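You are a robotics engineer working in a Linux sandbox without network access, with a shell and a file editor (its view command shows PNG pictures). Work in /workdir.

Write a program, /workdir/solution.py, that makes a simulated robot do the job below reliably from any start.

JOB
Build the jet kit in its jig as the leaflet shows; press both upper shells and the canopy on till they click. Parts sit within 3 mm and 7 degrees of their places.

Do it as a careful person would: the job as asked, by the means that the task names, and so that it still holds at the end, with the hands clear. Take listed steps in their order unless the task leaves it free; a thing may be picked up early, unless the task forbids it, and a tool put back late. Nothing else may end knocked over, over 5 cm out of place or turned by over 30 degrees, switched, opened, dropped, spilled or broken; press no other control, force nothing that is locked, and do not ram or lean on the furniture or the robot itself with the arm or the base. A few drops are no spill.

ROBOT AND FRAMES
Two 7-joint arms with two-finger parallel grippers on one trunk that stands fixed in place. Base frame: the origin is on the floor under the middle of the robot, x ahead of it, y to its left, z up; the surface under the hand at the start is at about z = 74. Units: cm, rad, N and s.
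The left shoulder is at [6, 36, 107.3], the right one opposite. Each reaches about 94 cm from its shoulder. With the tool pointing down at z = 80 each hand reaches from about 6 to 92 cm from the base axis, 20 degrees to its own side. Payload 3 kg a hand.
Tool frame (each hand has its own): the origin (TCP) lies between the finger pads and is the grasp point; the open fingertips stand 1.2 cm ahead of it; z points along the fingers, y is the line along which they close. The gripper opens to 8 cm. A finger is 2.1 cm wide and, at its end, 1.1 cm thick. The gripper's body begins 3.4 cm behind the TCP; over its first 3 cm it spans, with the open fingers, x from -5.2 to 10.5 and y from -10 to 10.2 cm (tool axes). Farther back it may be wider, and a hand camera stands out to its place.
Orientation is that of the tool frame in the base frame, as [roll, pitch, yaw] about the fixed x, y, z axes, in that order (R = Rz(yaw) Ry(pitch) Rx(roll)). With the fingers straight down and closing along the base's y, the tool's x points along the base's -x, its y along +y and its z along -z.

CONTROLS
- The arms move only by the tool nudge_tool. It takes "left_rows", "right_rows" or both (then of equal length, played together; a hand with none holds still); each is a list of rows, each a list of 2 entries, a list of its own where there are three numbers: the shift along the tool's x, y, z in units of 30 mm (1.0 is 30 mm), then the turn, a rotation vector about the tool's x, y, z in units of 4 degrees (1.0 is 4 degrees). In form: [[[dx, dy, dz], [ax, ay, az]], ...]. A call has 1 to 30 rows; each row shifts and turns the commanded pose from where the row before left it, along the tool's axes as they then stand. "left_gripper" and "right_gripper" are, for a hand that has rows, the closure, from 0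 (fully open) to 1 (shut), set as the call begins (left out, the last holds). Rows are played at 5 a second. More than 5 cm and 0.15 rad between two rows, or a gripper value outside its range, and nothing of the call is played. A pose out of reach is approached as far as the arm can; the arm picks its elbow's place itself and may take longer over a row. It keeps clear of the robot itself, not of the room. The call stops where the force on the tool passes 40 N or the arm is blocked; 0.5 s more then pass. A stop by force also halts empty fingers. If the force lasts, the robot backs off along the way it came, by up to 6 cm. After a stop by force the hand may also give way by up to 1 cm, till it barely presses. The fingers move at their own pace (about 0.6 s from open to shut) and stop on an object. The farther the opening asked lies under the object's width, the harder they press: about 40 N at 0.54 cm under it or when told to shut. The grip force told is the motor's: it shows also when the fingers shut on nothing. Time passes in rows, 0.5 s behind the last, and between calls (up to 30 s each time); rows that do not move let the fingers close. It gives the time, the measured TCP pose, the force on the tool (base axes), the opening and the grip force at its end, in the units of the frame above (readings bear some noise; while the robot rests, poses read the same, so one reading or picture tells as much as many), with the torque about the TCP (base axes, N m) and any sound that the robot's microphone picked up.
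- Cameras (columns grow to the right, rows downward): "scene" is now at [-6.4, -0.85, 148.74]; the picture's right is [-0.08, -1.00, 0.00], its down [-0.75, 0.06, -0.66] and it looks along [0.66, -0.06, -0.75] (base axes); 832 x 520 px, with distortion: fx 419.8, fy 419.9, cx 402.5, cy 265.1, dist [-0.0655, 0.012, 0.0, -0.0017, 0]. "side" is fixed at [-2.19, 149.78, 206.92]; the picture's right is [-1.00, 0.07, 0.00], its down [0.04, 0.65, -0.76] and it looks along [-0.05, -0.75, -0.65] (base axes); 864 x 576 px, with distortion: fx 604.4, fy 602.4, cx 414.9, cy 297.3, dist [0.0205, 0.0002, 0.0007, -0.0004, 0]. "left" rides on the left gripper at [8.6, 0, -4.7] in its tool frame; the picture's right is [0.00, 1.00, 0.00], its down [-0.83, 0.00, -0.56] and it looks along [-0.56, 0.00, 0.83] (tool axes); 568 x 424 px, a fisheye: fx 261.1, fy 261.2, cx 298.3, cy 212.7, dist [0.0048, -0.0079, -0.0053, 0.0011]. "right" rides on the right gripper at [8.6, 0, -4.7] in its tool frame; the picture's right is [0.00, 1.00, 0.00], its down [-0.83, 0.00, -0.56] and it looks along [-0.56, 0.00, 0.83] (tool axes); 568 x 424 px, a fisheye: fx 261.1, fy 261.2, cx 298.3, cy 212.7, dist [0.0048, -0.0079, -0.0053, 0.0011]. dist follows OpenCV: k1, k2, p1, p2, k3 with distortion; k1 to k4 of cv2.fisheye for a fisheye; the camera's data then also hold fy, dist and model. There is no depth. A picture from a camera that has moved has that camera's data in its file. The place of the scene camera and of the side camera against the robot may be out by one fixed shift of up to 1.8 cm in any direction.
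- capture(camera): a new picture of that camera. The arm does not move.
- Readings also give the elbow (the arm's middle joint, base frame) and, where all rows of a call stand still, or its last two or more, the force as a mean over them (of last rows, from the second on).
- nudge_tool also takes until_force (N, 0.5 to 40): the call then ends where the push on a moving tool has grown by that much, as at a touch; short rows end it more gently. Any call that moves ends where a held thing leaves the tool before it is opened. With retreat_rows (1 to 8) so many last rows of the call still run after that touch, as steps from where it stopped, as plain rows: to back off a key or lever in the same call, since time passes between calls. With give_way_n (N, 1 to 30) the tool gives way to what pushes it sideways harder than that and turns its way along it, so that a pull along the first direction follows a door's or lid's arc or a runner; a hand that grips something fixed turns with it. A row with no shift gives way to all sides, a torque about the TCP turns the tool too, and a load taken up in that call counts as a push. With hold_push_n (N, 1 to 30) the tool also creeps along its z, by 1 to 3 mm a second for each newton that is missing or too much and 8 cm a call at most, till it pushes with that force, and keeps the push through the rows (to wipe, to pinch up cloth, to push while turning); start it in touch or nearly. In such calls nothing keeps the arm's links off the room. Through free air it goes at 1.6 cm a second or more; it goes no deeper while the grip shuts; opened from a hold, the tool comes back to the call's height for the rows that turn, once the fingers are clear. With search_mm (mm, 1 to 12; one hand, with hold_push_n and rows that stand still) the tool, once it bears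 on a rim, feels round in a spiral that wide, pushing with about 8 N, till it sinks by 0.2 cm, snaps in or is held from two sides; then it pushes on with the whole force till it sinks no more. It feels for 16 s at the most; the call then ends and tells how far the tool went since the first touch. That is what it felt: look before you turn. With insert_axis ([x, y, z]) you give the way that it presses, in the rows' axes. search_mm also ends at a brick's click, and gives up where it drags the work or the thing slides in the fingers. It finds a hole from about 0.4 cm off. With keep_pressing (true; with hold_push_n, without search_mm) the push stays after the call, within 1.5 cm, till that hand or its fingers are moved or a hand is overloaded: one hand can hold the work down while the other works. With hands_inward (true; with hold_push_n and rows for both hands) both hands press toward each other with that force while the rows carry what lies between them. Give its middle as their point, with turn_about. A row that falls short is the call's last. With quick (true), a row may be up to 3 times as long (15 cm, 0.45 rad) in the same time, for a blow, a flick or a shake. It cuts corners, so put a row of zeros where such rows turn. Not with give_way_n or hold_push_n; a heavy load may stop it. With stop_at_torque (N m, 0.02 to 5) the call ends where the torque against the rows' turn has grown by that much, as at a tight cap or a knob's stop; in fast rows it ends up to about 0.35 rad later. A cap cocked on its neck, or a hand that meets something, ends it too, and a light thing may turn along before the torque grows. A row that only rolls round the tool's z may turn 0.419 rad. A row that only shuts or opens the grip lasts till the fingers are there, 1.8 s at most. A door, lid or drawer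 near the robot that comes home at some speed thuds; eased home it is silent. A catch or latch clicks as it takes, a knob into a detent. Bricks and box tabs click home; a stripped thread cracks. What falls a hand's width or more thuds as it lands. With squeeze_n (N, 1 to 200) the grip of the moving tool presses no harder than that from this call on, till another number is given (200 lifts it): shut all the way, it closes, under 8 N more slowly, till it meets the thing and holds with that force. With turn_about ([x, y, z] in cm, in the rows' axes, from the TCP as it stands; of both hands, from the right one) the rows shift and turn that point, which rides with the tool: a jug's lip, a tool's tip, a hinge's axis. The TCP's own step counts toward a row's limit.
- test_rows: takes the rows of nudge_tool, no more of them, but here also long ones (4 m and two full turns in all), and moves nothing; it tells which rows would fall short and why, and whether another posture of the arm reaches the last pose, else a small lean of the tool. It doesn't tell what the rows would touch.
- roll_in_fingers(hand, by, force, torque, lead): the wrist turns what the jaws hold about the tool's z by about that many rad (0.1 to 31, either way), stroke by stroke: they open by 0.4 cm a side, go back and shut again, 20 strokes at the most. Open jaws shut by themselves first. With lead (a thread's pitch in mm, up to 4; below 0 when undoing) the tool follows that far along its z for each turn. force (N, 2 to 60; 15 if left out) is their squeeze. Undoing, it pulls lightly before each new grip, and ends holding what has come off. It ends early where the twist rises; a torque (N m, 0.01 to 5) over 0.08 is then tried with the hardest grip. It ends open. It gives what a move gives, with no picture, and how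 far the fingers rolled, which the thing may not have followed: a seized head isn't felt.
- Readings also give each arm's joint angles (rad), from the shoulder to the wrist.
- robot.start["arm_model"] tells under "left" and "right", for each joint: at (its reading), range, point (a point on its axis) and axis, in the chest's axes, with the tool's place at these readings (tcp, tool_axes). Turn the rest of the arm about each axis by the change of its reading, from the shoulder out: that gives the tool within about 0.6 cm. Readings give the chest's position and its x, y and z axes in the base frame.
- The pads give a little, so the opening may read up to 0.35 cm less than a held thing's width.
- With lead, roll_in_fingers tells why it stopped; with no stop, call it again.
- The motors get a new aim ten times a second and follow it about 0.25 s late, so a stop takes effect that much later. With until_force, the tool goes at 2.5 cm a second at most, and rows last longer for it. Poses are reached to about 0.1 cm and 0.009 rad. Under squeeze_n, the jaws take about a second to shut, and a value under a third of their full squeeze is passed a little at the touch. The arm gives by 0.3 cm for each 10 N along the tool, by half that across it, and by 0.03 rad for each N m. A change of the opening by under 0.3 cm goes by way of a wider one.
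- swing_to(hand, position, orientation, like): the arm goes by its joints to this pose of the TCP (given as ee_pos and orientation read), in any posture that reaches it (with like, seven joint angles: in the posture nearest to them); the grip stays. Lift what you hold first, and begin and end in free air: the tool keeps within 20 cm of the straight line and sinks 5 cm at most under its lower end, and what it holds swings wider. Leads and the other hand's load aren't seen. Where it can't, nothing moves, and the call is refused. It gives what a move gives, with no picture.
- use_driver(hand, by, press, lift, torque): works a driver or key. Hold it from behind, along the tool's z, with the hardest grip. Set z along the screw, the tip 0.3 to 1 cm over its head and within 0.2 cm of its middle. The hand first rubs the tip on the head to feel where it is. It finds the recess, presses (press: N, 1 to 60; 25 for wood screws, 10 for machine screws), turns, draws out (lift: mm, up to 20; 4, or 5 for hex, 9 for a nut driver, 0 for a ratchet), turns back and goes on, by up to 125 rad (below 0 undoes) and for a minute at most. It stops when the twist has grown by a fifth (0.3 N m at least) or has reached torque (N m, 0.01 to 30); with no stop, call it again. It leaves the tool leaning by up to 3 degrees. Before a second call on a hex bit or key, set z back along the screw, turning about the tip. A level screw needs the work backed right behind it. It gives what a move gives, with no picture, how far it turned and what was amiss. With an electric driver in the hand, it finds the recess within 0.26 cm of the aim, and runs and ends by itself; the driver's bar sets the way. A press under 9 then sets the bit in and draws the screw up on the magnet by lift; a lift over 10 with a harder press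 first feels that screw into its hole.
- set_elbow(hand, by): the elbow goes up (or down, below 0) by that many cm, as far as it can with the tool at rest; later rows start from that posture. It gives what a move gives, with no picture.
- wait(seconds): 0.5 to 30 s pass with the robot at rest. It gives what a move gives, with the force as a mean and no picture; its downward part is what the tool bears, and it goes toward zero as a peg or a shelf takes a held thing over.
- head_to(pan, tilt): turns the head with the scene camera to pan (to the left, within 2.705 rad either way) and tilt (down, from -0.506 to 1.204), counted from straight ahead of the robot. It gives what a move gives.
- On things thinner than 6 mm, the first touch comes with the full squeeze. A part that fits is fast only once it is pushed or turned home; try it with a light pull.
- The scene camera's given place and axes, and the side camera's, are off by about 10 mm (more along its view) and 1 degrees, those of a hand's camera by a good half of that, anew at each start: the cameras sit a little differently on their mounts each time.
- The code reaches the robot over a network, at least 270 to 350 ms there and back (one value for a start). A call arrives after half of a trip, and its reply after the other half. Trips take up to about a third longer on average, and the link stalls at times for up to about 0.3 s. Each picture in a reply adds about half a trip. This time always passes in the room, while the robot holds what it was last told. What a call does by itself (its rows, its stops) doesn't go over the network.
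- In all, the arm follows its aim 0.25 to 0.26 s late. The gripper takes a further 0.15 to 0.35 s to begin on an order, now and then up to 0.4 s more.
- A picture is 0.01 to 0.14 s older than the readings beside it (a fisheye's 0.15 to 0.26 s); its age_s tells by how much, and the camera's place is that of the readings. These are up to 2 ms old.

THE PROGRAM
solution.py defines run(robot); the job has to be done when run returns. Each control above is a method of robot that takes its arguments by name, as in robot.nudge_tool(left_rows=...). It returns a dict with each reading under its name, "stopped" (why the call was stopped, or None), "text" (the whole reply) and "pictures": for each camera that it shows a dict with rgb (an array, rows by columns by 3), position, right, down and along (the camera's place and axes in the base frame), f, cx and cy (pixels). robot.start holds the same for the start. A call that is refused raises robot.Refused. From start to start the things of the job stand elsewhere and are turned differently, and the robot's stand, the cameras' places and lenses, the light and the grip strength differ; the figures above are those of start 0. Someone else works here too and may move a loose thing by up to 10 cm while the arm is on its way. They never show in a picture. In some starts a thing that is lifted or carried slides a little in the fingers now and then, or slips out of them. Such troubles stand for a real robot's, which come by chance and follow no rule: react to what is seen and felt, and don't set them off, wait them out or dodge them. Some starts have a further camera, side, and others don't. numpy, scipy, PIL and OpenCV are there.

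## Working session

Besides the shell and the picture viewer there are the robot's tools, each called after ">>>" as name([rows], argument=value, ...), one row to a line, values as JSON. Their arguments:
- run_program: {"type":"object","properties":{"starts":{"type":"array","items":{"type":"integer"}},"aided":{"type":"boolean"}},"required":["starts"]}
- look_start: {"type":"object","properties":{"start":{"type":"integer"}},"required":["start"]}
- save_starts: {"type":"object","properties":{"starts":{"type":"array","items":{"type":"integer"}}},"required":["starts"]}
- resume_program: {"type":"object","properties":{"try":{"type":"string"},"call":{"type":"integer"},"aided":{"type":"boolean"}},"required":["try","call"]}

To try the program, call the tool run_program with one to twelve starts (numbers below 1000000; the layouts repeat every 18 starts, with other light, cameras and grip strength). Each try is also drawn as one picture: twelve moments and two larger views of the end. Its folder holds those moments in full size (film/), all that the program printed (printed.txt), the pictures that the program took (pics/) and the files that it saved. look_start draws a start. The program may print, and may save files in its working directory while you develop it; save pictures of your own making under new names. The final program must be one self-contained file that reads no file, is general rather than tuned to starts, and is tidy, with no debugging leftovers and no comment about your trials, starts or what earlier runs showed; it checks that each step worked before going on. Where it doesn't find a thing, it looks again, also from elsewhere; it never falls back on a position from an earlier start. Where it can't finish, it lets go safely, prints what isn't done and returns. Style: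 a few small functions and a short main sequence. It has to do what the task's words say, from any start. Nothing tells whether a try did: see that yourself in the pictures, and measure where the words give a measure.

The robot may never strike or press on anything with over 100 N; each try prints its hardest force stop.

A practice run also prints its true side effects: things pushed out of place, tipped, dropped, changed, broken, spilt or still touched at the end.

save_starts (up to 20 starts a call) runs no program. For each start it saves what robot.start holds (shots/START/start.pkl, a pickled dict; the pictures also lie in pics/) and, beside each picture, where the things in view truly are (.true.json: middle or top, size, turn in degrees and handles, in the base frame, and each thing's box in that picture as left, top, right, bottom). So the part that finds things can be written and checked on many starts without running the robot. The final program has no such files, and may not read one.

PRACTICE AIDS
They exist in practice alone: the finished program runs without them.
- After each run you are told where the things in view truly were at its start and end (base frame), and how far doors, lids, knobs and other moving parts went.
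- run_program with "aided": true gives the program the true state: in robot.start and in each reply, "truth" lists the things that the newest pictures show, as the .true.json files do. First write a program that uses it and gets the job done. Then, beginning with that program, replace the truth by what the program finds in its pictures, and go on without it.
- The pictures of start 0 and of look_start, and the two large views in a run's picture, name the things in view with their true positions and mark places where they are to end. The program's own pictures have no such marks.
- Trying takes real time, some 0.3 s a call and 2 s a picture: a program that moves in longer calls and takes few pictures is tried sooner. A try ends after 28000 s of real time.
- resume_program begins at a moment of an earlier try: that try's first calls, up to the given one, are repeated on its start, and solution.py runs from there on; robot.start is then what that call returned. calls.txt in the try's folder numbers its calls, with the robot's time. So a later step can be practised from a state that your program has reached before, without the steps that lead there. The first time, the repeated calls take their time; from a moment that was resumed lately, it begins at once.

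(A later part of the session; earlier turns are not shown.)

>>> run_program(starts=[36,37,39,43], aided=true)

```text
start 36: the program ran to its end; ended at 1588 s after 762 calls; force stops 0; side effects: none; picture: runs/024_start36/film.png
truly, at the start (base frame, cm): nose ballast middle [56.5, 39.0, 74.7], turned -143.0 degrees; cockpit tub middle [46.5, -14.3, 75.0], turned 83.0 degrees; ejection seat middle [47.3, 2.3, 75.5], turned -3.0 degrees; ejection seat middle [47.2, -8.3, 75.5], turned -111.0 degrees; air intake middle [64.4, 16.6, 76.1], turned -160.0 degrees; jet engine middle [54.5, -11.2, 76.0], turned -180.0 degrees; exhaust nozzle middle [53.0, -29.1, 76.1], turned 18.0 degrees; port kit wing middle [72.8, -31.0, 76.7], turned -90.0 degrees; tail fin middle [52.5, -41.9, 77.9], turned -90.0 degrees; air intake middle [57.7, 7.2, 76.1], turned -148.0 degrees; jet engine middle [54.5, -21.0, 76.0], turned -180.0 degrees; exhaust nozzle middle [53.0, -34.9, 76.1], turned 18.0 degrees; starboard kit wing middle [71.7, -41.0, 76.7], turned -90.0 degrees; tail fin middle [57.3, -41.9, 77.9], turned -90.0 degrees; spar carrier middle [72.7, 22.0, 76.2], turned -90.0 degrees; tailplane middle [71.9, 35.8, 75.9], turned -151.0 degrees
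truly, at the end (base frame, cm): nose ballast middle [65.6, 9.4, 78.3], turned 90.0 degrees; cockpit tub middle [65.5, 4.8, 78.6], turned -90.0 degrees; ejection seat middle [65.5, 6.1, 79.5], turned -90.0 degrees; ejection seat middle [65.5, 3.3, 79.5], turned -90.0 degrees; air intake middle [62.5, 3.1, 78.7], turned -90.0 degrees; jet engine middle [67.3, -10.2, 78.6], turned -180.0 degrees; exhaust nozzle middle [53.1, -28.3, 76.1], turned 24.0 degrees; port kit wing middle [72.9, -30.2, 76.7], turned -90.0 degrees; tail fin middle [52.6, -41.2, 77.9], turned -90.0 degrees; air intake middle [68.6, 3.2, 78.7], turned -90.0 degrees; jet engine middle [63.9, -10.2, 78.6], turned 176.0 degrees; exhaust nozzle middle [53.1, -34.1, 76.1], turned 58.0 degrees; starboard kit wing middle [71.7, -40.2, 76.7], turned -90.0 degrees; tail fin middle [57.4, -41.2, 77.9], turned -90.0 degrees; spar carrier middle [65.5, -4.6, 78.8], turned -90.0 degrees; tailplane middle [65.5, -17.4, 78.5], turned -90.0 degrees
0.00 0.05 -0.05|0.4 -0.3 0.2]
647 sits intake q0.54 q0.54 [-0.06 0.01 -0.06|-1.9 0.2 0.1]
647 misfit intake [-0.04 0.06 -0.05|-1.2 -0.3 0.0]
647 sits engine q0.40 q0.40 [-0.05 -0.01 -0.02|5.4 -0.3 0.4]
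647 misfit engine [-0.05 -0.01 -0.03|0.4 -0.3 0.4]
647 sits engine q0.36 q0.36 [0.04 0.14 -0.03|3.3 -0.7 -0.3]
647 misfit engine [0.04 0.13 -0.03|0.2 -0.5 -0.5]
647 sits tailplane q0.58 q0.58 [0.07 0.03 -0.01|-0.3 -0.4 0.1]
647 misfit tailplane [0.06 0.03 -0.01|-0.3 -0.3 0.1]
647 sits spar q0.55 q0.55 [-0.00 0.03 -0.03|0.1 -0.1 0.1]
647 misfit spar [-0.00 0.03 -0.03|0.1 -0.1 0.1]
647 --- 10 front shell
655 close front shell q0.43
655   located 
655 plan left w3.9 tcp[-1.5  0.   2.1] lean0/0 c1.1 from[-29.2 -14.5   0. ]
666 gap front shell -0.12 (-0.5 0.6 0.2) [-0.02 -0.00 -0.00|0.1 -0.3 0.1]
667   inhand 
667 held front shell 0.55 0.75 [-0.03 0.01 0.06|0.4 -0.1 -0.0]
670   inhand 
670 track front shell 226 q0.64 q0.64 [-0.00 0.01 -0.01|-0.1 0.0 0.1]
670 host [-0.01 0.08 0.00|0.0 0.0 -0.1]
673 touch front shell [0.00 -0.09 0.56|-0.0 -0.3 -0.1]  (-0.7 0.7 0.7)
674 rub [0.08 -0.05 0.05|0.0 -0.1 -0.0] heard: snap (-1.7 -0.1 4.8)
682 sits front shell q0.54 q0.54 [0.07 -0.01 0.04|0.0 0.2 0.1]
682 misfit front shell [0.08 -0.01 0.04|-0.0 0.2 0.1]
682 => OK front shell  cpu253 real1138
682 --- 11 rear shell
688 close rear shell q0.41
688   located 
688 via None
The rear shell needs another try: no grip takes the part to its place.
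696 close rear shell q0.41
696   located 
696 via None
The rear shell needs another try: no grip takes the part to its place.
706 close rear shell q0.42
706   located 
706 via None
The rear shell needs another try: no grip takes the part to its place.
716 close rear shell q0.39
716   located 
716 via None
The rear shell needs another try: no grip takes the part to its place.
726 close rear shell q0.41
726   located 
726 via None
The rear shell needs another try: no grip takes the part to its place.
736 close rear shell q0.41
736   located 
736 via None
The rear shell needs another try: no grip takes the part to its place.
746 close rear shell q0.39
746   located 
746 via None
The rear shell needs another try: no grip takes the part to its place.
756 close rear shell q0.40
756   located 
756 via None
The rear shell needs another try: no grip takes the part to its place.
Stopped: the rear shell could not be fitted. Not fitted: rear shell, fin, fin, canopy, nozzle, nozzle, nose cone, starboard wing, port wing.
762 end pics178 cpu282 real1234

start 37: the program ran to its end; ended at 901 s after 424 calls; force stops 0; side effects: none; picture: runs/024_start37/film.png
truly, at the start (base frame, cm): nose ballast middle [67.8, -6.4, 75.7], turned 107.0 degrees; cockpit tub middle [73.5, 38.5, 76.0], turned -64.0 degrees; ejection seat middle [73.6, 33.2, 76.5], turned 176.0 degrees; ejection seat middle [80.2, -13.4, 76.5], turned -169.0 degrees; air intake middle [64.5, 34.7, 76.1], turned -15.0 degrees; jet engine middle [64.5, -1.2, 76.0], turned -180.0 degrees; exhaust nozzle middle [63.0, -19.1, 76.1], turned 18.0 degrees; port kit wing middle [82.8, -21.0, 76.7], turned -90.0 degrees; tail fin middle [62.5, -31.9, 77.9], turned -90.0 degrees; air intake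 middle [64.9, 14.8, 76.1], turned 73.0 degrees; jet engine middle [64.5, -11.0, 76.0], turned -180.0 degrees; exhaust nozzle middle [63.0, -24.9, 76.1], turned 18.0 degrees; starboard kit wing middle [81.7, -31.0, 76.7], turned -90.0 degrees; tail fin middle [67.3, -31.9, 77.9], turned -90.0 degrees; spar carrier middle [89.9, 32.0, 76.2], turned -70.0 degrees; tailplane middle [88.0, 48.1, 75.3], turned -145.0 degrees
truly, at the end (base frame, cm): nose ballast middle [75.0, 19.3, 78.6], turned 91.0 degrees; cockpit tub middle [75.0, 14.7, 78.6], turned -89.0 degrees; ejection seat middle [73.0, 33.8, 76.5], turned 177.0 degrees; ejection seat middle [80.4, -12.6, 76.5], turned -168.0 degrees; air intake middle [63.7, 35.1, 76.1], turned -14.0 degrees; jet engine middle [64.5, -0.7, 76.0], turned -179.0 degrees; exhaust nozzle middle [63.4, -18.7, 76.1], turned -179.0 degrees; port kit wing middle [83.2, -20.1, 76.7], turned -89.0 degrees; tail fin middle [63.1, -31.5, 77.9], turned -89.0 degrees; air intake middle [64.6, 15.2, 76.1], turned 74.0 degrees; jet engine middle [64.7, -10.5, 76.0], turned -179.0 degrees; exhaust nozzle middle [63.6, -24.5, 76.1], turned -179.0 degrees; starboard kit wing middle [82.2, -30.2, 76.7], turned -89.0 degrees; tail fin middle [67.9, -31.4, 77.9], turned -89.0 degrees; spar carrier middle [89.3, 32.9, 76.2], turned -69.0 degrees; tailplane middle [85.8, 49.2, 75.2], turned -118.0 degrees
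08 0.51|-0.2 -0.4 0.1]  (0.4 -0.7 3.6)
215   inhand TRUE[-0.29 -0.07 -0.38] dyaw-179 tilt30/0
215 track ballast 23 q0.04 q0.75 [0.36 0.02 0.31|0.5 -1.0 0.0]
215 misfit ballast [0.63 -0.07 0.83|0.4 -1.4 0.2]
The ballast needs another try: the ballast does not go in.
230 close ballast q0.24
230   located TRUE[ 0.02  0.99 -1.28] dyaw-178 tilt21/26
230 misfit ballast [-0.26 -0.27 1.83|-26.5 -0.2 -2.0]
230 plan left w1.7 tcp[0.11 0.   2.04] lean32/18 c4.0 from[-9.  -0.8  4.5]
The ballast needs another try: the left hand did not get through: None.
243 close ballast q0.22
251 wide ballast q0.06
289 wide ballast q0.28
289 close ballast q0.00
289 wide ballast q0.21
289 close ballast q0.00
329 wide ballast q0.27
329 close ballast q0.00
329 wide ballast q0.23
331 close ballast q0.54
331   located TRUE[ 24.2  -35.03   3.85] dyaw-95 tilt21/0
331 misfit ballast [32.74 27.04 -3.58|121.9 132.4 0.0]
331 via None
337 close canopy q0.54
337   located 
337 aside canopy left w3.1 tcp[ 0.3 -0.   1.8] lean13/0 c2.6 from[ -3.7 -18.   -0.2]
346 gap canopy -0.22 (-0.4 -0.9 -0.1) [0.05 -0.05 -0.01|-0.3 -0.4 -0.1]
347   inhand 
347 held canopy 0.67 0.89 [-0.03 0.01 0.01|-0.1 -0.2 -0.0]
366 gap hull 0.02 (0.2 -0.1 0.9) [0.01 -0.01 0.02|0.0 0.2 -0.1]
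367 dragged [0.06 -9.76 -0.10|-0.2 -0.3 -0.2] (5.6 0.1 0.5)
381 close ballast q0.29
381   located TRUE[ 34.24 -35.28   7.51] dyaw-93 tilt20/4
381 misfit ballast [33.23 36.96 -4.03|-128.3 120.8 3.9]
381 via None
The ballast needs another try: no grip takes the part to its place.
389 close ballast q0.30
389   located TRUE[ 36.27 -33.74   6.22] dyaw-90 tilt20/5
389 misfit ballast [33.39 37.05 -4.11|-123.9 -124.6 -3.0]
389 via None
The ballast needs another try: no grip takes the part to its place.
397 close ballast q0.33
397   located TRUE[ 32.31 -35.91  13.4 ] dyaw-94 tilt20/14
397 misfit ballast [33.37 37.30 -4.49|-115.2 -124.0 -14.9]
397 via None
The ballast needs another try: no grip takes the part to its place.
405 close ballast q0.27
405   located TRUE[ 32.02 -36.5   12.12] dyaw-94 tilt20/14
405 misfit ballast [33.36 37.21 -4.39|-113.9 -123.9 -12.9]
405 via None
The ballast needs another try: no grip takes the part to its place.
Stopped: the ballast could not be fitted. Not fitted: ballast, seat, seat, intake, intake, engine, engine, tailplane, spar, front shell, rear shell, fin, fin, canopy, nozzle, nozzle, nose cone, starboard wing, port wing.
413 dragged [9.81 0.06 0.88|-0.1 -0.3 -0.2] (-6.6 -0.5 -0.9)
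423 end pics119 cpu202 real838

start 39: the program ran to its end; ended at 611 s after 295 calls; force stops 0; side effects: none; picture: runs/024_start39/film.png
truly, at the start (base frame, cm): nose ballast middle [38.8, 12.8, 75.7], turned 0.0 degrees; cockpit tub middle [34.0, 7.0, 76.0], turned -1.0 degrees; ejection seat middle [64.2, 6.9, 76.5], turned 120.0 degrees; ejection seat middle [33.6, -28.6, 76.5], turned -10.0 degrees; air intake middle [58.1, 46.4, 75.1], turned 155.0 degrees; jet engine middle [39.5, -6.2, 76.0], turned -180.0 degrees; exhaust nozzle middle [38.0, -24.1, 76.1], turned 18.0 degrees; port kit wing middle [57.8, -26.0, 76.7], turned -90.0 degrees; tail fin middle [37.5, -36.9, 77.9], turned -90.0 degrees; air intake middle [31.1, 14.4, 74.7], turned 65.0 degrees; jet engine middle [39.5, -16.0, 76.0], turned -180.0 degrees; exhaust nozzle middle [38.0, -29.9, 76.1], turned 18.0 degrees; starboard kit wing middle [56.7, -36.0, 76.7], turned -90.0 degrees; tail fin middle [42.3, -36.9, 77.9], turned -90.0 degrees; spar carrier middle [55.6, 27.6, 76.2], turned 112.0 degrees; tailplane middle [56.7, 37.1, 75.9], turned -90.0 degrees
truly, at the end (base frame, cm): nose ballast middle [50.5, 13.7, 78.3], turned -90.0 degrees; cockpit tub middle [50.4, 9.1, 78.6], turned -90.0 degrees; ejection seat middle [50.5, 10.5, 79.5], turned -89.0 degrees; ejection seat middle [50.4, 7.6, 79.5], turned -90.0 degrees; air intake middle [58.1, 46.4, 75.1], turned 155.0 degrees; jet engine middle [39.5, -6.2, 76.0], turned -180.0 degrees; exhaust nozzle middle [38.0, -24.1, 76.1], turned 18.0 degrees; port kit wing middle [57.8, -26.0, 76.7], turned -90.0 degrees; tail fin middle [37.5, -36.9, 77.9], turned -90.0 degrees; air intake middle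 [31.1, 14.4, 74.7], turned 65.0 degrees; jet engine middle [39.5, -16.0, 76.0], turned -180.0 degrees; exhaust nozzle middle [38.0, -29.9, 76.1], turned 18.0 degrees; starboard kit wing middle [56.7, -36.0, 76.7], turned -90.0 degrees; tail fin middle [42.3, -36.9, 77.9], turned -90.0 degrees; spar carrier middle [55.6, 27.6, 76.2], turned 112.0 degrees; tailplane middle [56.7, 37.1, 75.9], turned -90.0 degrees
[-0.02  0.03 -0.01] dyaw-0 tilt1/0
165 held seat 0.42 0.53 [0.02 0.02 0.03|0.1 0.5 -0.0]
168   inhand TRUE[-0.05 -0.02 -0.05] dyaw-0 tilt1/0
168 track seat 151 q0.73 q0.00 
168 host [0.00 0.07 0.00|-0.0 -0.0 -0.0]
172 touch seat [0.11 0.03 1.37|-0.4 -0.1 0.2]  (-0.4 -0.9 1.6)
173 rub [-0.11 -0.10 1.40|-0.4 -0.1 0.2]  (-1.3 0.4 5.0)
174 touch seat [-0.12 -0.10 1.41|-0.4 -0.1 0.2]  (0.4 0.6 0.1)
175 rub [0.02 0.05 1.40|-0.3 -0.1 0.2]  (-0.3 0.3 2.3)
176 touch seat [0.02 0.02 1.40|-0.4 -0.1 0.2]  (-0.1 -0.1 0.9)
177 rub [-0.04 -0.03 1.39|-0.4 -0.1 0.2]  (-0.5 -0.1 2.5)
178 touch seat [-0.04 -0.04 1.40|-0.4 -0.1 0.2]  (-0.4 -0.2 1.8)
179 rub [0.26 -0.12 0.98|-0.4 -0.3 0.1]  (-0.6 -3.9 2.3)
180 touch seat [0.25 -0.08 0.85|-0.3 -0.5 0.1]  (1.6 -2.1 0.6)
181 rub [-0.02 -0.03 0.88|-0.4 -0.3 -0.1]  (-2.1 -3.2 5.0)
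182 touch seat [-0.02 -0.01 0.90|-0.4 -0.3 -0.1]  (1.1 -3.6 1.4)
183 rub [0.09 -0.00 0.76|-0.2 -0.3 -0.2]  (0.9 -3.1 3.6)
184 touch seat [0.11 -0.00 0.77|-0.1 -0.5 -0.2]  (-0.7 -2.9 0.8)
185 rub [-0.16 -0.06 0.29|-0.6 -0.1 0.3]  (0.2 -1.2 -0.2)
186 touch seat [-0.13 -0.05 -0.08|-0.6 -0.1 0.3]  (-0.2 -1.1 -0.5)
187   inhand TRUE[ 0.09 -0.05  0.09] dyaw-0 tilt3/0
187 track seat 151 q0.22 q0.42 [0.29 0.04 0.12|0.6 -2.7 -0.2]
187 misfit seat [0.12 0.01 0.07|0.1 -2.8 0.1]
195 sits seat q0.43 q0.42 [-0.08 0.02 0.03|1.2 2.8 0.1]
195 misfit seat [0.02 -0.01 0.02|0.7 1.5 -0.2]
195 => OK seat TRUE[ 0.04 -0.03  0.04] dyaw-0 tilt0/0 cpu122 real465
195 --- 4 intake
203 close intake q0.32
203   located TRUE[ 0.01  0.06 -0.09] dyaw-0 tilt90/89
203 misfit intake [-7.32 -22.51 -4.03|-24.6 -112.4 114.8]
203 via right w4.5 tcp[-0.44 -0.98  2.7 ] lean59/30 c8.6 from[ -9.4 -18.2  -0.3]
The intake needs another try: the right hand did not get through: None.
The intake needs another try: the right hand did not get through: None.
The intake needs another try: the right hand did not get through: None.
The intake needs another try: the right hand did not get through: None.
The intake needs another try: the right hand did not get through: None.
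The intake needs another try: the right hand did not get through: None.
The intake needs another try: the right hand did not get through: None.
The intake needs another try: the right hand did not get through: None.
Stopped: the intake could not be fitted. Not fitted: intake, intake, engine, engine, tailplane, spar, front shell, rear shell, fin, fin, canopy, nozzle, nozzle, nose cone, starboard wing, port wing.
287 end pics72 cpu150 real571

start 43: the program ran to its end; ended at 259 s after 140 calls; force stops 0; side effects: none; picture: runs/024_start43/film.png
truly, at the start (base frame, cm): nose ballast middle [62.0, 3.2, 75.7], turned -10.0 degrees; cockpit tub middle [38.0, 35.9, 75.9], turned 25.0 degrees; ejection seat middle [66.5, 5.6, 76.5], turned 36.0 degrees; ejection seat middle [36.3, -21.4, 75.5], turned 117.0 degrees; air intake middle [46.2, 35.2, 76.1], turned 8.0 degrees; jet engine middle [44.5, -11.2, 76.0], turned -180.0 degrees; exhaust nozzle middle [43.0, -29.1, 76.1], turned 18.0 degrees; port kit wing middle [62.8, -31.0, 76.7], turned -90.0 degrees; tail fin middle [42.5, -41.9, 77.9], turned -90.0 degrees; air intake middle [36.7, 0.5, 75.1], turned 85.0 degrees; jet engine middle [44.5, -21.0, 76.0], turned -180.0 degrees; exhaust nozzle middle [43.0, -34.9, 76.1], turned 18.0 degrees; starboard kit wing middle [61.7, -41.0, 76.7], turned -90.0 degrees; tail fin middle [47.3, -41.9, 77.9], turned -90.0 degrees; spar carrier middle [62.7, 22.0, 76.2], turned -90.0 degrees; tailplane middle [61.7, 32.1, 75.9], turned -90.0 degrees
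truly, at the end (base frame, cm): nose ballast middle [62.0, 3.2, 75.7], turned -10.0 degrees; cockpit tub middle [38.0, 35.9, 75.9], turned 25.0 degrees; ejection seat middle [66.5, 5.6, 76.5], turned 36.0 degrees; ejection seat middle [36.3, -21.4, 75.5], turned 117.0 degrees; air intake middle [46.2, 35.2, 76.1], turned 8.0 degrees; jet engine middle [44.5, -11.2, 76.0], turned -180.0 degrees; exhaust nozzle middle [43.0, -29.1, 76.1], turned 18.0 degrees; port kit wing middle [62.8, -31.0, 76.7], turned -90.0 degrees; tail fin middle [42.5, -41.9, 77.9], turned -90.0 degrees; air intake middle [36.7, 0.5, 75.1], turned 85.0 degrees; jet engine middle [44.5, -21.0, 76.0], turned -180.0 degrees; exhaust nozzle middle [43.0, -34.9, 76.1], turned 18.0 degrees; starboard kit wing middle [61.7, -41.0, 76.7], turned -90.0 degrees; tail fin middle [47.3, -41.9, 77.9], turned -90.0 degrees; spar carrier middle [62.7, 22.0, 76.2], turned -90.0 degrees; tailplane middle [61.7, 32.1, 75.9], turned -90.0 degrees
44 found tailplane q0.67
44 found rear shell q0.51
44 found spar q0.54
44 found front shell q0.42
44 found canopy q0.47
44 found tub q0.50
44 found intake q0.59
44 found intake q0.56
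44 found seat q0.51
44 found seat q0.39
44 found ballast q0.43
44 mat [55.48, -0.01, 75.0] [-0.04 -0.02 -0.02|0.0 -0.1 0.0] missing []
44 --- 0 tub
The tub needs another try: the right hand did not get through: None.
The tub needs another try: the right hand did not get through: None.
The tub needs another try: the right hand did not get through: None.
The tub needs another try: the right hand did not get through: None.
The tub needs another try: the right hand did not get through: None.
The tub needs another try: the right hand did not get through: None.
The tub needs another try: the right hand did not get through: None.
The tub needs another try: the right hand did not get through: None.
Stopped: the tub could not be fitted. Not fitted: tub, ballast, seat, seat, intake, intake, engine, engine, tailplane, spar, front shell, rear shell, fin, fin, canopy, nozzle, nozzle, nose cone, starboard wing, port wing.
132 end pics35 cpu88 real306
```

```bash
cd /workdir; sed -n '12,175p' runs/024_start36/printed.txt | grep -v -E 'misfit|^[0-9]+ close|located $|inhand $' | cut -c1-120 | head -150
```

```text
44 mat [65.45, 0.04, 75.0] [-0.00 0.03 -0.03|0.0 0.0 -0.1] missing []
44 --- 0 tub
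50   located TRUE[ 0.02 -0.02 -0.07] dyaw0 tilt0/0
50 plan left w5.5 tcp[-0.  -0.   2.1] lean0/0 c2.8 from[ 14.3 -19.   -1. ]
The tub needs another try: the fingers met something on their way round the tub.
67   located TRUE[ 0.02  0.02 -0.07] dyaw0 tilt0/0
67 plan left w5.5 tcp[-0.  -0.   2.1] lean0/0 c2.8 from[ 14.4 -18.9  -1. ]
73 gap tub -0.09 (0.2 0.5 0.3) [-0.01 -0.01 0.03|0.0 0.1 0.1]
74   inhand TRUE[-0.09  0.03  0.03] dyaw0 tilt0/0
74 held tub 0.43 0.35 [-0.05 0.04 0.01|0.2 0.2 -0.4]
77   inhand TRUE[-0.06 -0.06 -0.01] dyaw0 tilt0/0
77 track tub 321 q0.52 q0.53 [-0.00 -0.01 -0.02|-0.3 -0.2 -0.1]
77 host [0.03 0.03 -0.00|-0.0 -0.0 -0.2]
83 touch tub [0.07 0.10 0.37|0.1 0.3 -0.1]  (0.1 0.2 0.2)
84 rub [-0.09 0.08 0.04|0.1 0.3 -0.2]  (-0.4 2.3 4.8)
85 touch tub [-0.06 0.08 0.04|0.1 0.3 -0.2]  (0.4 -0.4 -0.1)
86   inhand TRUE[-0.05 -0.1   0.01] dyaw0 tilt0/0
86 track tub 321 q0.52 q0.52 [-0.00 0.01 0.00|-0.2 -0.2 -0.1]
94 sits tub q0.39 q0.39 [0.00 0.04 0.02|0.5 -0.2 0.1]
94 => OK tub TRUE[-0.02 -0.03 -0.07] dyaw0 tilt0/0 cpu99 real304
94 --- 1 ballast
100   located TRUE[-0.02 -0.04 -0.05] dyaw-179 tilt0/0
100 plan left w1.7 tcp[0.17 0.   2.37] lean6/6 c3.1 from[-39.1  -9.   -1. ]
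113 gap ballast 0.02 (0.5 -0.6 -0.6) [0.07 -0.02 -0.01|-0.3 -0.2 -0.3]
114   inhand TRUE[-0.03 -0.02  0.04] dyaw-180 tilt0/0
114 held ballast 0.49 0.88 [0.06 -0.01 0.01|-0.1 0.3 0.2]
117   inhand TRUE[-0.13 -0.02  0.01] dyaw180 tilt0/0
117 track ballast 43 q0.54 q0.63 [-0.26 0.02 0.16|0.3 1.7 -0.3]
117 host [-0.01 -0.00 0.00|0.0 -0.0 0.0]
123 touch ballast [0.13 0.04 0.01|-0.2 0.1 0.1]  (-0.8 -0.5 -0.1)
124   inhand TRUE[-0.07  0.02  0.03] dyaw180 tilt0/0
124 track ballast 43 q0.31 q0.42 [0.03 0.00 -0.03|-0.0 7.9 0.0]
132 sits ballast q0.39 q0.36 [-0.00 -0.03 0.13|-1.8 2.3 2.5]
132 => OK ballast TRUE[ 0.    0.03 -0.06] dyaw-180 tilt0/0 cpu110 real362
132 --- 2 seat
138   located TRUE[ 0.    0.03 -0.01] dyaw1 tilt0/0
138 plan left w1.4 tcp[0.25 0.   3.1 ] lean6/6 c2.1 from[ -2.3 -18.2  -1. ]
147 gap seat 0.00 (-0.4 0.8 0.4) [0.06 0.02 0.02|0.1 -0.4 -0.0]
148   inhand TRUE[-0.02  0.05 -0.04] dyaw-0 tilt0/0
148 held seat 0.46 0.36 [-0.02 0.02 0.00|0.2 0.2 -0.1]
151   inhand TRUE[ 0.01 -0.03 -0.05] dyaw0 tilt1/0
151 track seat 153 q0.64 q0.63 [0.03 0.02 0.01|0.3 -1.6 -0.1]
151 host [0.02 0.00 0.00|0.0 0.0 -0.1]
155 touch seat [0.02 -0.02 0.97|-0.3 -0.0 -0.0]  (-0.5 -0.3 0.2)
156 rub [-0.00 -0.01 0.03|-0.3 -0.2 -0.1]  (-1.7 -1.8 4.4)
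157 touch seat [0.01 0.03 0.04|-0.2 -0.0 0.0]  (0.7 -1.4 0.9)
158   inhand TRUE[-0.07 -0.    0.02] dyaw0 tilt1/0
158 track seat 153 q0.49 q0.49 [0.11 0.00 -0.04|0.0 0.0 -0.1]
166 sits seat q0.40 q0.40 [0.09 0.02 0.04|-0.2 -0.0 0.4]
166 => OK seat TRUE[0.14 0.05 0.03] dyaw-0 tilt0/0 cpu123 real417
166 --- 3 seat
172   located TRUE[-0.02  0.   -0.01] dyaw-0 tilt0/0
172 plan right w1.4 tcp[0.38 0.   2.83] lean0/0 c1.7 from[  8.  -18.2  -1. ]
184 gap seat -0.02 (0.4 -0.2 -0.7) [-0.04 0.02 -0.00|-0.0 0.2 0.2]
185   inhand TRUE[ 0.03  0.04 -0.03] dyaw0 tilt0/0
185 held seat 0.44 0.63 [-0.04 -0.01 0.00|0.1 0.3 -0.0]
188   inhand TRUE[0.13 0.1  0.03] dyaw0 tilt0/0
188 track seat 73 q0.58 q0.60 [-0.04 -0.00 0.03|-0.1 1.1 0.3]
188 host [0.09 -0.10 -0.00|0.0 0.0 -0.2]
194 touch seat [0.02 0.06 0.05|-0.2 -0.4 0.0]  (-0.1 0.9 0.1)
195   inhand TRUE[ 0.08  0.03 -0.04] dyaw-0 tilt1/0
195 track seat 73 q0.29 q0.50 [0.14 -0.01 0.36|-2.1 -19.8 0.0]
197   inhand TRUE[ 0.38 -0.02 -0.45] dyaw-0 tilt1/20
197 track seat 73 q0.28 q0.52 [0.09 -0.02 0.43|-0.4 -9.4 -0.4]
197 host [0.00 0.01 0.00|0.0 -0.0 0.4]
203 touch seat [0.12 0.00 1.34|0.1 -0.1 -0.2]  (0.8 -3.9 2.4)
204 rub [-0.08 0.09 1.26|0.2 0.0 -0.2]  (0.8 -5.5 4.2)
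205 touch seat [-0.06 0.05 1.25|0.0 -0.1 -0.1]  (-0.7 -5.2 2.4)
206 rub [-0.07 -0.06 1.22|-0.1 -0.1 0.1]  (-1.7 -5.9 3.3)
207 touch seat [-0.06 -0.04 1.23|0.0 -0.1 0.0]  (-0.9 -4.5 2.2)
208 rub [-0.00 0.03 1.17|0.1 0.0 -0.0]  (-0.4 -4.0 3.6)
209 touch seat [-0.01 0.05 1.19|0.0 -0.1 0.0]  (-0.6 -4.1 2.2)
210 rub [-0.12 0.05 1.22|0.0 0.0 0.0]  (-1.0 -4.0 3.3)
211 touch seat [-0.10 0.03 1.19|0.1 -0.1 -0.0]  (-0.3 -2.5 -0.2)
212 rub [-0.02 0.01 1.12|0.2 0.1 -0.1]  (0.3 -0.5 6.0)
213 touch seat [-0.01 -0.01 1.13|0.1 0.0 -0.1]  (0.5 0.5 1.0)
214 rub [-0.07 -0.03 1.12|0.1 0.1 -0.1]  (-1.0 -3.3 4.5)
215 touch seat [-0.04 -0.00 1.09|0.0 -0.1 0.0]  (-0.5 -2.1 0.4)
216 rub [-0.02 0.01 1.03|0.1 0.1 0.1]  (-1.9 -1.7 5.9)
217 touch seat [-0.00 0.04 1.04|0.1 0.0 -0.0]  (0.5 -0.6 0.8)
218 rub [0.01 0.02 1.03|0.2 0.0 -0.1]  (0.9 1.3 2.2)
219   inhand TRUE[ 0.4   0.02 -0.74] dyaw3 tilt42/0
219 track seat 73 q0.13 q0.32 [0.47 0.03 -0.98|0.8 -0.1 -0.2]
221   inhand TRUE[-0.13  0.06  0.34] dyaw3 tilt42/1
221 track seat 73 q0.45 q0.56 [0.16 0.06 -0.42|1.0 -6.3 0.3]
221 host [-0.15 -0.08 0.00|0.0 -0.0 -0.4]
227 touch seat [0.02 0.03 1.07|-0.5 -0.1 0.1]  (0.6 -0.6 0.6)
228 rub [0.15 0.13 0.98|-0.2 -0.0 -0.2]  (1.6 -2.8 2.9)
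229 touch seat [0.14 0.08 0.99|-0.3 -0.1 -0.2]  (2.3 -2.8 1.5)
230 rub [0.16 -0.20 0.91|-0.5 -0.1 0.1]  (-1.8 -6.0 4.0)
231 touch seat [0.16 -0.18 0.93|-0.4 -0.1 0.0]  (0.4 -3.8 1.7)
232 rub [0.12 0.02 0.89|-0.4 -0.1 -0.0]  (-3.4 -9.1 6.4)
233 touch seat [0.10 0.06 0.93|-0.4 0.0 0.0]  (-0.5 -0.8 1.3)
234 rub [0.00 -0.09 0.89|-0.4 0.0 0.0]  (-1.0 -1.6 2.6)
235 touch seat [0.05 -0.06 0.85|-0.4 0.0 0.0]  (-0.1 -0.4 0.2)
236 rub [0.31 0.18 0.57|-0.2 -0.1 -0.2]  (0.4 -7.7 4.0)
237 touch seat [0.32 0.17 0.56|-0.2 0.1 -0.1]  (-0.7 -1.6 1.4)
238 rub [-0.01 0.01 0.56|-0.2 0.1 -0.1]  (0.9 -2.0 1.5)
239 touch seat [0.04 0.05 0.45|-0.1 0.1 -0.2]  (-0.3 0.3 -1.5)
240 rub [0.08 0.04 -0.02|-0.1 0.1 -0.2]  (-1.1 -3.4 4.8)
241 touch seat [0.09 0.09 -0.00|-0.1 0.1 -0.3]  (0.1 -1.4 1.2)
242   inhand TRUE[-0.05  0.08  0.32] dyaw2 tilt46/0
242 track seat 73 q0.37 q0.46 [-0.35 0.02 0.05|0.9 5.4 0.2]
250 sits seat q0.13 q0.23 [0.15 -0.06 0.35|-1.4 16.6 -0.7]
250 => NOT seat TRUE[0.66 0.07 0.34] dyaw-0 tilt48/0 cpu135 real553
256   located TRUE[-0.59  0.06  0.1 ] dyaw0 tilt48/22
256 plan right w1.4 tcp[0.33 0.   3.24] lean2/24 c2.0 from[-2.1 -0.   3.1]
267 gap seat -0.05 (0.0 0.6 0.3) [0.05 -0.00 0.01|0.1 0.1 0.1]
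268   inhand TRUE[-0.51 -0.    0.1 ] dyaw1 tilt48/22
268 held seat 0.42 0.30 [0.10 0.00 0.01|0.1 -0.9 0.1]
271   inhand TRUE[-0.57  0.07  0.12] dyaw0 tilt28/0
271 track seat 55 q0.48 q0.63 [-1.09 -0.01 -0.63|0.1 11.0 -0.5]
271 host [-0.04 -0.03 0.00|-0.0 0.0 0.0]
277 touch seat [-0.02 0.00 0.80|-0.1 0.1 -0.1]  (0.4 0.4 -0.2)
278 rub [0.02 0.04 0.77|0.2 0.2 0.2]  (0.8 -0.3 3.6)
279 touch seat [0.05 0.01 0.75|0.0 0.0 0.2]  (1.3 0.3 1.1)
280 rub [0.02 -0.05 0.71|0.1 0.1 0.3]  (-1.3 -1.5 3.5)
281 touch seat [0.02 -0.02 0.72|0.1 0.1 0.3]  (-0.3 0.0 0.8)
282 rub [0.15 -0.05 0.63|0.0 -0.1 0.2]  (-0.8 -3.4 3.4)
283 touch seat [0.10 -0.00 0.65|0.0 0.1 0.2]  (-0.7 -2.4 2.0)
284 rub [-0.19 -0.08 0.79|0.1 0.2 0.3]  (0.1 0.2 2.4)
285 touch seat [-0.14 -0.06 0.78|0.0 0.2 0.2]  (-0.4 -0.2 0.3)
286 rub [0.24 0.15 0.58|0.1 -0.1 0.2]  (-0.1 -3.5 5.4)
287 touch seat [0.14 0.11 0.61|0.3 -0.1 0.1]  (0.8 -2.0 2.0)
288 rub [-0.22 -0.07 0.75|0.2 0.1 0.2]  (-1.0 -0.6 2.6)
289 touch seat [-0.17 -0.12 0.74|0.2 0.1 0.2]  (-0.2 0.2 0.4)
290 rub [0.39 0.12 -0.07|0.1 -0.5 0.2]  (-2.3 -7.2 4.7)
291 touch seat [0.41 0.16 -0.07|0.4 -0.5 0.2]  (0.3 -2.9 2.7)
292   inhand TRUE[-0.05  0.1   0.93] dyaw-0 tilt22/1
292 track seat 55 q0.46 q0.72 [-0.29 -0.00 -0.17|0.0 5.8 -0.1]
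294   inhand TRUE[0.06 0.05 1.05] dyaw-0 tilt23/6
294 track seat 55 q0.72 q0.00 
294 host [0.03 0.05 0.00|0.0 0.0 0.1]
298 touch seat [0.00 0.02 0.48|0.1 0.1 0.3]  (-0.1 0.7 0.1)
299 rub [0.05 0.10 0.44|0.2 0.1 0.4]  (0.5 -0.7 4.4)
300 touch seat [0.06 0.07 0.41|0.0 0.1 0.3]  (-0.5 -1.2 0.3)
301 rub [0.09 -0.05 0.36|0.0 0.0 0.3]  (-1.0 -4.0 3.9)
302 touch seat [0.08 -0.00 0.37|0.1 0.1 0.3]  (0.9 -0.5 1.2)
303 rub [0.19 -0.03 0.28|0.0 -0.1 0.3]  (-2.1 -4.9 6.5)
304 touch seat [0.13 0.01 0.32|0.0 0.0 0.3]  (0.2 -2.9 2.0)
305 rub [-0.19 -0.17 0.46|0.1 0.1 0.3]  (-0.2 -0.3 2.9)
```

```bash
cd /workdir; cat > lg <<'E'
#!/bin/bash
# lg run from to
awk -v a=$2 -v b=$3 '$1 ~ /^[0-9]+$/ {n=$1} n>=a && n<=b' runs/$1*/printed.txt | grep -v -E "${4:-misfit|^[0-9]+ (close|found)|located $|inhand $}" | cut -c1-125
E
chmod +x lg; ./lg 024_start37 44 160; echo; ./lg 024_start36 320 640 'misfit|close|located|inhand|sits|rub|gap|held'
```

```text
44 mat [75.41, 10.01, 75.0] [0.02 0.03 -0.05|0.0 -0.0 -0.1] missing ['fin']
44 --- 0 tub
52   located TRUE[ 0.    0.   -0.07] dyaw-0 tilt0/0
52 plan left w2.6 tcp[-0.   0.   2.1] lean0/0 c1.1 from[-28.5  -1.9   0. ]
59 gap tub -0.10 (-0.2 -0.3 0.2) [-0.03 -0.01 0.05|-0.0 0.0 -0.0]
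60   inhand TRUE[0.   0.01 0.05] dyaw-0 tilt0/0
60 held tub 0.58 0.52 [0.07 -0.02 -0.00|0.1 -0.1 -0.0]
63   inhand TRUE[-0.12  0.06 -0.01] dyaw-0 tilt0/0
63 track tub 242 q0.73 q0.00 
63 host [0.03 0.03 0.01|0.0 0.0 0.0]
69 touch tub [0.01 -0.02 0.03|0.1 -0.4 0.1]  (0.2 0.3 0.5)
70   inhand TRUE[-0.07  0.04  0.03] dyaw-0 tilt0/1
70 track tub 242 q0.70 q0.00 
78 sits tub q0.52 q0.52 [0.00 0.01 0.04|0.7 0.1 -0.1]
78 => OK tub TRUE[-0.    0.05 -0.07] dyaw-0 tilt0/0 cpu91 real269
78 --- 1 ballast
84   located TRUE[ 0.01 -0.04 -0.06] dyaw-0 tilt0/0
84 plan left w1.7 tcp[-0.    0.    2.05] lean0/0 c2.1 from[16.4 -7.7  0. ]
93 gap ballast -0.02 (0.3 0.3 0.5) [0.06 -0.07 0.02|-0.0 0.1 -0.1]
94   inhand TRUE[-0.06  0.01  0.07] dyaw180 tilt0/0
94 held ballast 0.57 0.17 [0.08 0.00 0.02|0.0 0.1 -0.0]
97   inhand TRUE[-0.09 -0.02 -0.03] dyaw180 tilt0/0
97 track ballast 33 q0.84 q0.00 
97 host [0.01 0.01 0.00|-0.0 -0.0 -0.0]
103 touch ballast [-0.02 0.06 -0.00|0.4 0.1 0.2]  (-0.2 -0.2 0.5)
104   inhand TRUE[-0.13 -0.    0.02] dyaw180 tilt1/0
104 track ballast 33 q0.40 q0.55 [0.09 -0.01 -0.04|-0.1 11.8 0.1]
106   inhand TRUE[-0.34  0.05 -0.  ] dyaw179 tilt1/12
106 track ballast 33 q0.39 q0.74 [0.77 -0.01 -0.14|-0.3 -19.5 0.2]
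106 host [-0.06 0.01 0.00|-0.0 0.0 -0.1]
112 touch ballast [-0.13 0.07 0.27|-0.2 0.2 0.1]  (-0.2 -3.6 -0.2)
113 rub [-0.07 -0.05 -0.10|-0.2 0.1 0.1]  (-2.2 -5.0 5.0)
114 touch ballast [-0.06 -0.03 -0.07|-0.2 0.2 0.1]  (1.0 -3.6 0.6)
115   inhand TRUE[-0.84  0.07  0.42] dyaw180 tilt8/0
115 track ballast 33 q0.35 q0.70 [-0.34 -0.00 0.12|-0.2 2.6 0.2]
117   inhand TRUE[-0.45 -0.05  0.35] dyaw180 tilt8/3
117 track ballast 33 q0.60 q0.71 [0.71 -0.01 -0.00|-0.1 -13.5 -0.2]
117 host [-0.05 0.09 -0.00|-0.0 -0.0 -0.1]
122 touch ballast [0.01 0.03 0.05|-0.4 -0.1 -0.3]  (0.6 0.1 0.8)
123   inhand TRUE[-0.52 -0.    0.33] dyaw179 tilt5/0
123 track ballast 33 q0.60 q0.62 [0.81 -0.02 0.43|0.0 2.1 0.1]
131 sits ballast q0.28 q0.49 [-0.10 0.08 0.52|-10.6 -0.7 -1.4]
131 => NOT ballast TRUE[-0.19  0.15  0.44] dyaw178 tilt10/0 cpu104 real362
137   located TRUE[-0.1  -0.02 -0.07] dyaw-179 tilt10/7
137 plan left w1.7 tcp[0.14 0.   2.12] lean7/6 c2.3 from[-8.7  0.   3.1]
148 gap ballast -0.01 (0.4 0.2 -0.2) [0.08 0.00 -0.00|-0.3 0.1 -0.0]
149   inhand TRUE[-0.11 -0.04 -0.06] dyaw-180 tilt9/7
149 held ballast 0.35 0.86 [-0.01 -0.00 -0.00|-0.1 -0.3 0.1]
152   inhand TRUE[-0.1   0.   -0.13] dyaw-180 tilt3/0
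152 track ballast 23 q0.38 q0.83 [-0.31 0.00 0.08|0.3 7.2 -0.2]
152 host [0.05 -0.01 0.00|0.0 0.0 0.0]
158 touch ballast [0.04 -0.02 0.62|-0.4 -0.0 -0.2]  (-0.4 0.2 0.1)
159 rub [-0.09 -0.06 0.57|-0.3 -0.0 -0.2]  (-0.5 0.3 4.2)
160 touch ballast [-0.10 -0.05 0.58|-0.4 -0.0 -0.2]  (0.1 0.2 0.8)

336 plan right w1.4 tcp[0.38 0.   2.83] lean0/0 c1.7 from[ -1. -10.  -0.]
353 track seat 65 q0.66 q0.00 
353 host [0.06 0.01 -0.00|-0.0 0.0 0.2]
359 touch seat [-0.04 -0.02 0.03|0.2 0.3 0.1]  (0.7 0.0 0.6)
360 track seat 65 q0.40 q0.60 [-0.53 0.00 0.38|-0.9 -5.6 0.5]
362 track seat 65 q0.21 q0.56 [0.37 0.02 -0.55|1.1 3.4 -0.0]
362 host [0.02 -0.06 0.00|-0.0 -0.0 0.1]
368 touch seat [-0.01 0.00 0.86|-0.1 0.2 0.2]  (-0.6 -0.8 0.6)
370 touch seat [0.03 0.07 -0.08|-0.1 0.2 0.2]  (0.0 0.4 1.8)
371 track seat 65 q0.45 q0.57 [-0.65 0.00 0.45|-0.8 -1.7 0.1]
379 => OK seat TRUE[0.1  0.11 0.04] dyaw0 tilt0/0 cpu155 real735
379 --- 4 intake
385 plan right w4.5 tcp[-0.44  0.    2.78] lean0/0 c2.1 from[-6.9 -8.2  0. ]
398 track intake 130 q0.73 q0.00 
398 host [-0.02 0.05 -0.00|-0.0 -0.0 0.4]
404 touch intake [-0.05 0.07 -0.04|0.1 -0.1 -0.0]  (0.9 0.2 -0.1)
405 track intake 130 q0.66 q0.00 
413 => OK intake TRUE[-0.02  0.12 -0.08] dyaw-0 tilt0/0 cpu166 real784
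413 --- 5 intake
421 plan left w4.5 tcp[-0.44  0.    2.78] lean0/0 c2.1 from[-16.4  -1.4  -0. ]
435 track intake 130 q0.52 q0.56 [-0.02 -0.04 -0.04|-1.4 0.8 -0.7]
435 host [-0.02 0.02 -0.00|0.0 -0.0 -0.0]
440 touch intake [-0.02 0.10 0.03|-0.3 -0.2 -0.0]  (-0.5 -0.2 0.3)
441 track intake 130 q0.42 q0.47 [-0.03 0.17 -0.04|4.8 0.6 -0.2]
449 => OK intake TRUE[ 0.02  0.03 -0.07] dyaw0 tilt0/0 cpu175 real832
449 --- 6 engine
455 plan left w6.6 tcp[-0.  -0.   1.1] lean0/0 c2.2 from[ 11.2 -11.    1. ]
472 track engine 85 q0.41 q0.42 [-0.02 -0.09 -0.06|0.8 0.6 -0.4]
472 host [0.02 0.05 0.00|0.0 -0.0 0.2]
478 touch engine [0.06 0.08 0.52|-0.1 -0.1 0.3]  (0.2 0.8 0.8)
480 touch engine [-0.04 0.06 0.03|-0.1 0.0 0.4]  (0.7 0.1 0.5)
481 track engine 85 q0.32 q0.49 [-0.01 -0.03 0.04|18.1 0.1 -0.5]
491 => OK engine TRUE[0.   0.08 0.  ] dyaw-131 tilt90/0 cpu187 real891
491 --- 7 engine
497 plan left w6.6 tcp[-0.  -0.   1.1] lean0/0 c2.2 from[ 21. -11.   1.]
515 track engine 84 q0.62 q0.63 [-0.00 -0.03 -0.03|0.2 0.0 -0.1]
515 host [0.04 0.10 0.01|-0.0 -0.0 0.1]
521 touch engine [0.04 0.04 -0.00|0.1 0.0 -0.2]  (-0.6 -0.5 -0.1)
522 track engine 84 q0.49 q0.59 [-0.05 -0.48 -0.28|-8.0 -0.1 0.0]
532 => OK engine TRUE[0.05 0.12 0.  ] dyaw-134 tilt90/0 cpu198 real937
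532 --- 8 tailplane
538 aside rear shell right w2.3 tcp[6.8 0.  4.3] lean0/0 c2.8 from[ 2.6 11.6  0. ]
560 plan left w2.4 tcp[-0.11  0.    2.49] lean6/6 c1.5 from[-36.5   7.7   0. ]
578 track tailplane 247 q0.51 q0.51 [-0.00 -0.01 -0.00|-0.1 0.2 0.1]
578 host [0.06 0.08 0.01|0.0 -0.0 0.2]
584 touch tailplane [0.02 0.03 0.29|0.3 -0.1 -0.1]  (0.5 0.0 -0.1)
586 touch tailplane [-0.00 0.03 0.02|0.3 -0.1 -0.1]  (-0.2 0.0 0.1)
587 track tailplane 247 q0.48 q0.48 [0.01 -0.00 -0.01|-0.1 -0.3 -0.0]
597 => OK tailplane TRUE[ 0.04  0.1  -0.02] dyaw-0 tilt0/0 cpu217 real1015
597 --- 9 spar
605 plan left w2.8 tcp[-0.   0.   2.9] lean0/0 c1.2 from[-22.    7.3  -0. ]
619 track spar 202 q0.48 q0.47 [-0.05 0.01 0.03|0.1 0.9 0.2]
619 host [-0.04 0.09 0.00|0.0 -0.0 -0.0]
622 touch spar [0.16 -0.07 0.47|0.2 -0.0 -0.0]  (-0.4 0.8 0.7)
624 touch spar [0.06 -0.02 0.04|-0.2 0.0 0.1]  (-0.2 -0.1 -1.0)
625 track spar 202 q0.51 q0.51 [0.04 -0.02 -0.03|-0.5 0.1 -0.6]
633 => OK spar TRUE[-0.02  0.02  0.01] dyaw0 tilt0/0 cpu226 real1061
```

```bash
cd /workdir
sed -n '44,56p' runs/024_start43/calls.txt | cut -c1-330; echo; sed -n '203,212p' runs/024_start39/calls.txt | cut -c1-330; grep -h STOP runs/024_*/printed.txt | head
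```

```text
44 74.4 s capture
45 108.1 s nudge_tool
46 108.4 s capture
47 112.2 s nudge_tool
48 112.5 s capture
49 115.3 s nudge_tool
50 116.8 s nudge_tool
51 118.0 s nudge_tool
52 119.4 s nudge_tool
53 120.4 s nudge_tool
54 122.9 s nudge_tool
55 124.8 s swing_to
56 126.0 s nudge_tool

203 451.2 s capture
204 476.8 s nudge_tool
205 478.4 s nudge_tool
206 479.7 s nudge_tool
207 481.6 s nudge_tool
208 482.7 s nudge_tool
209 484.6 s nudge_tool
210 486.8 s swing_to
211 488.1 s nudge_tool
212 488.4 s capture
```

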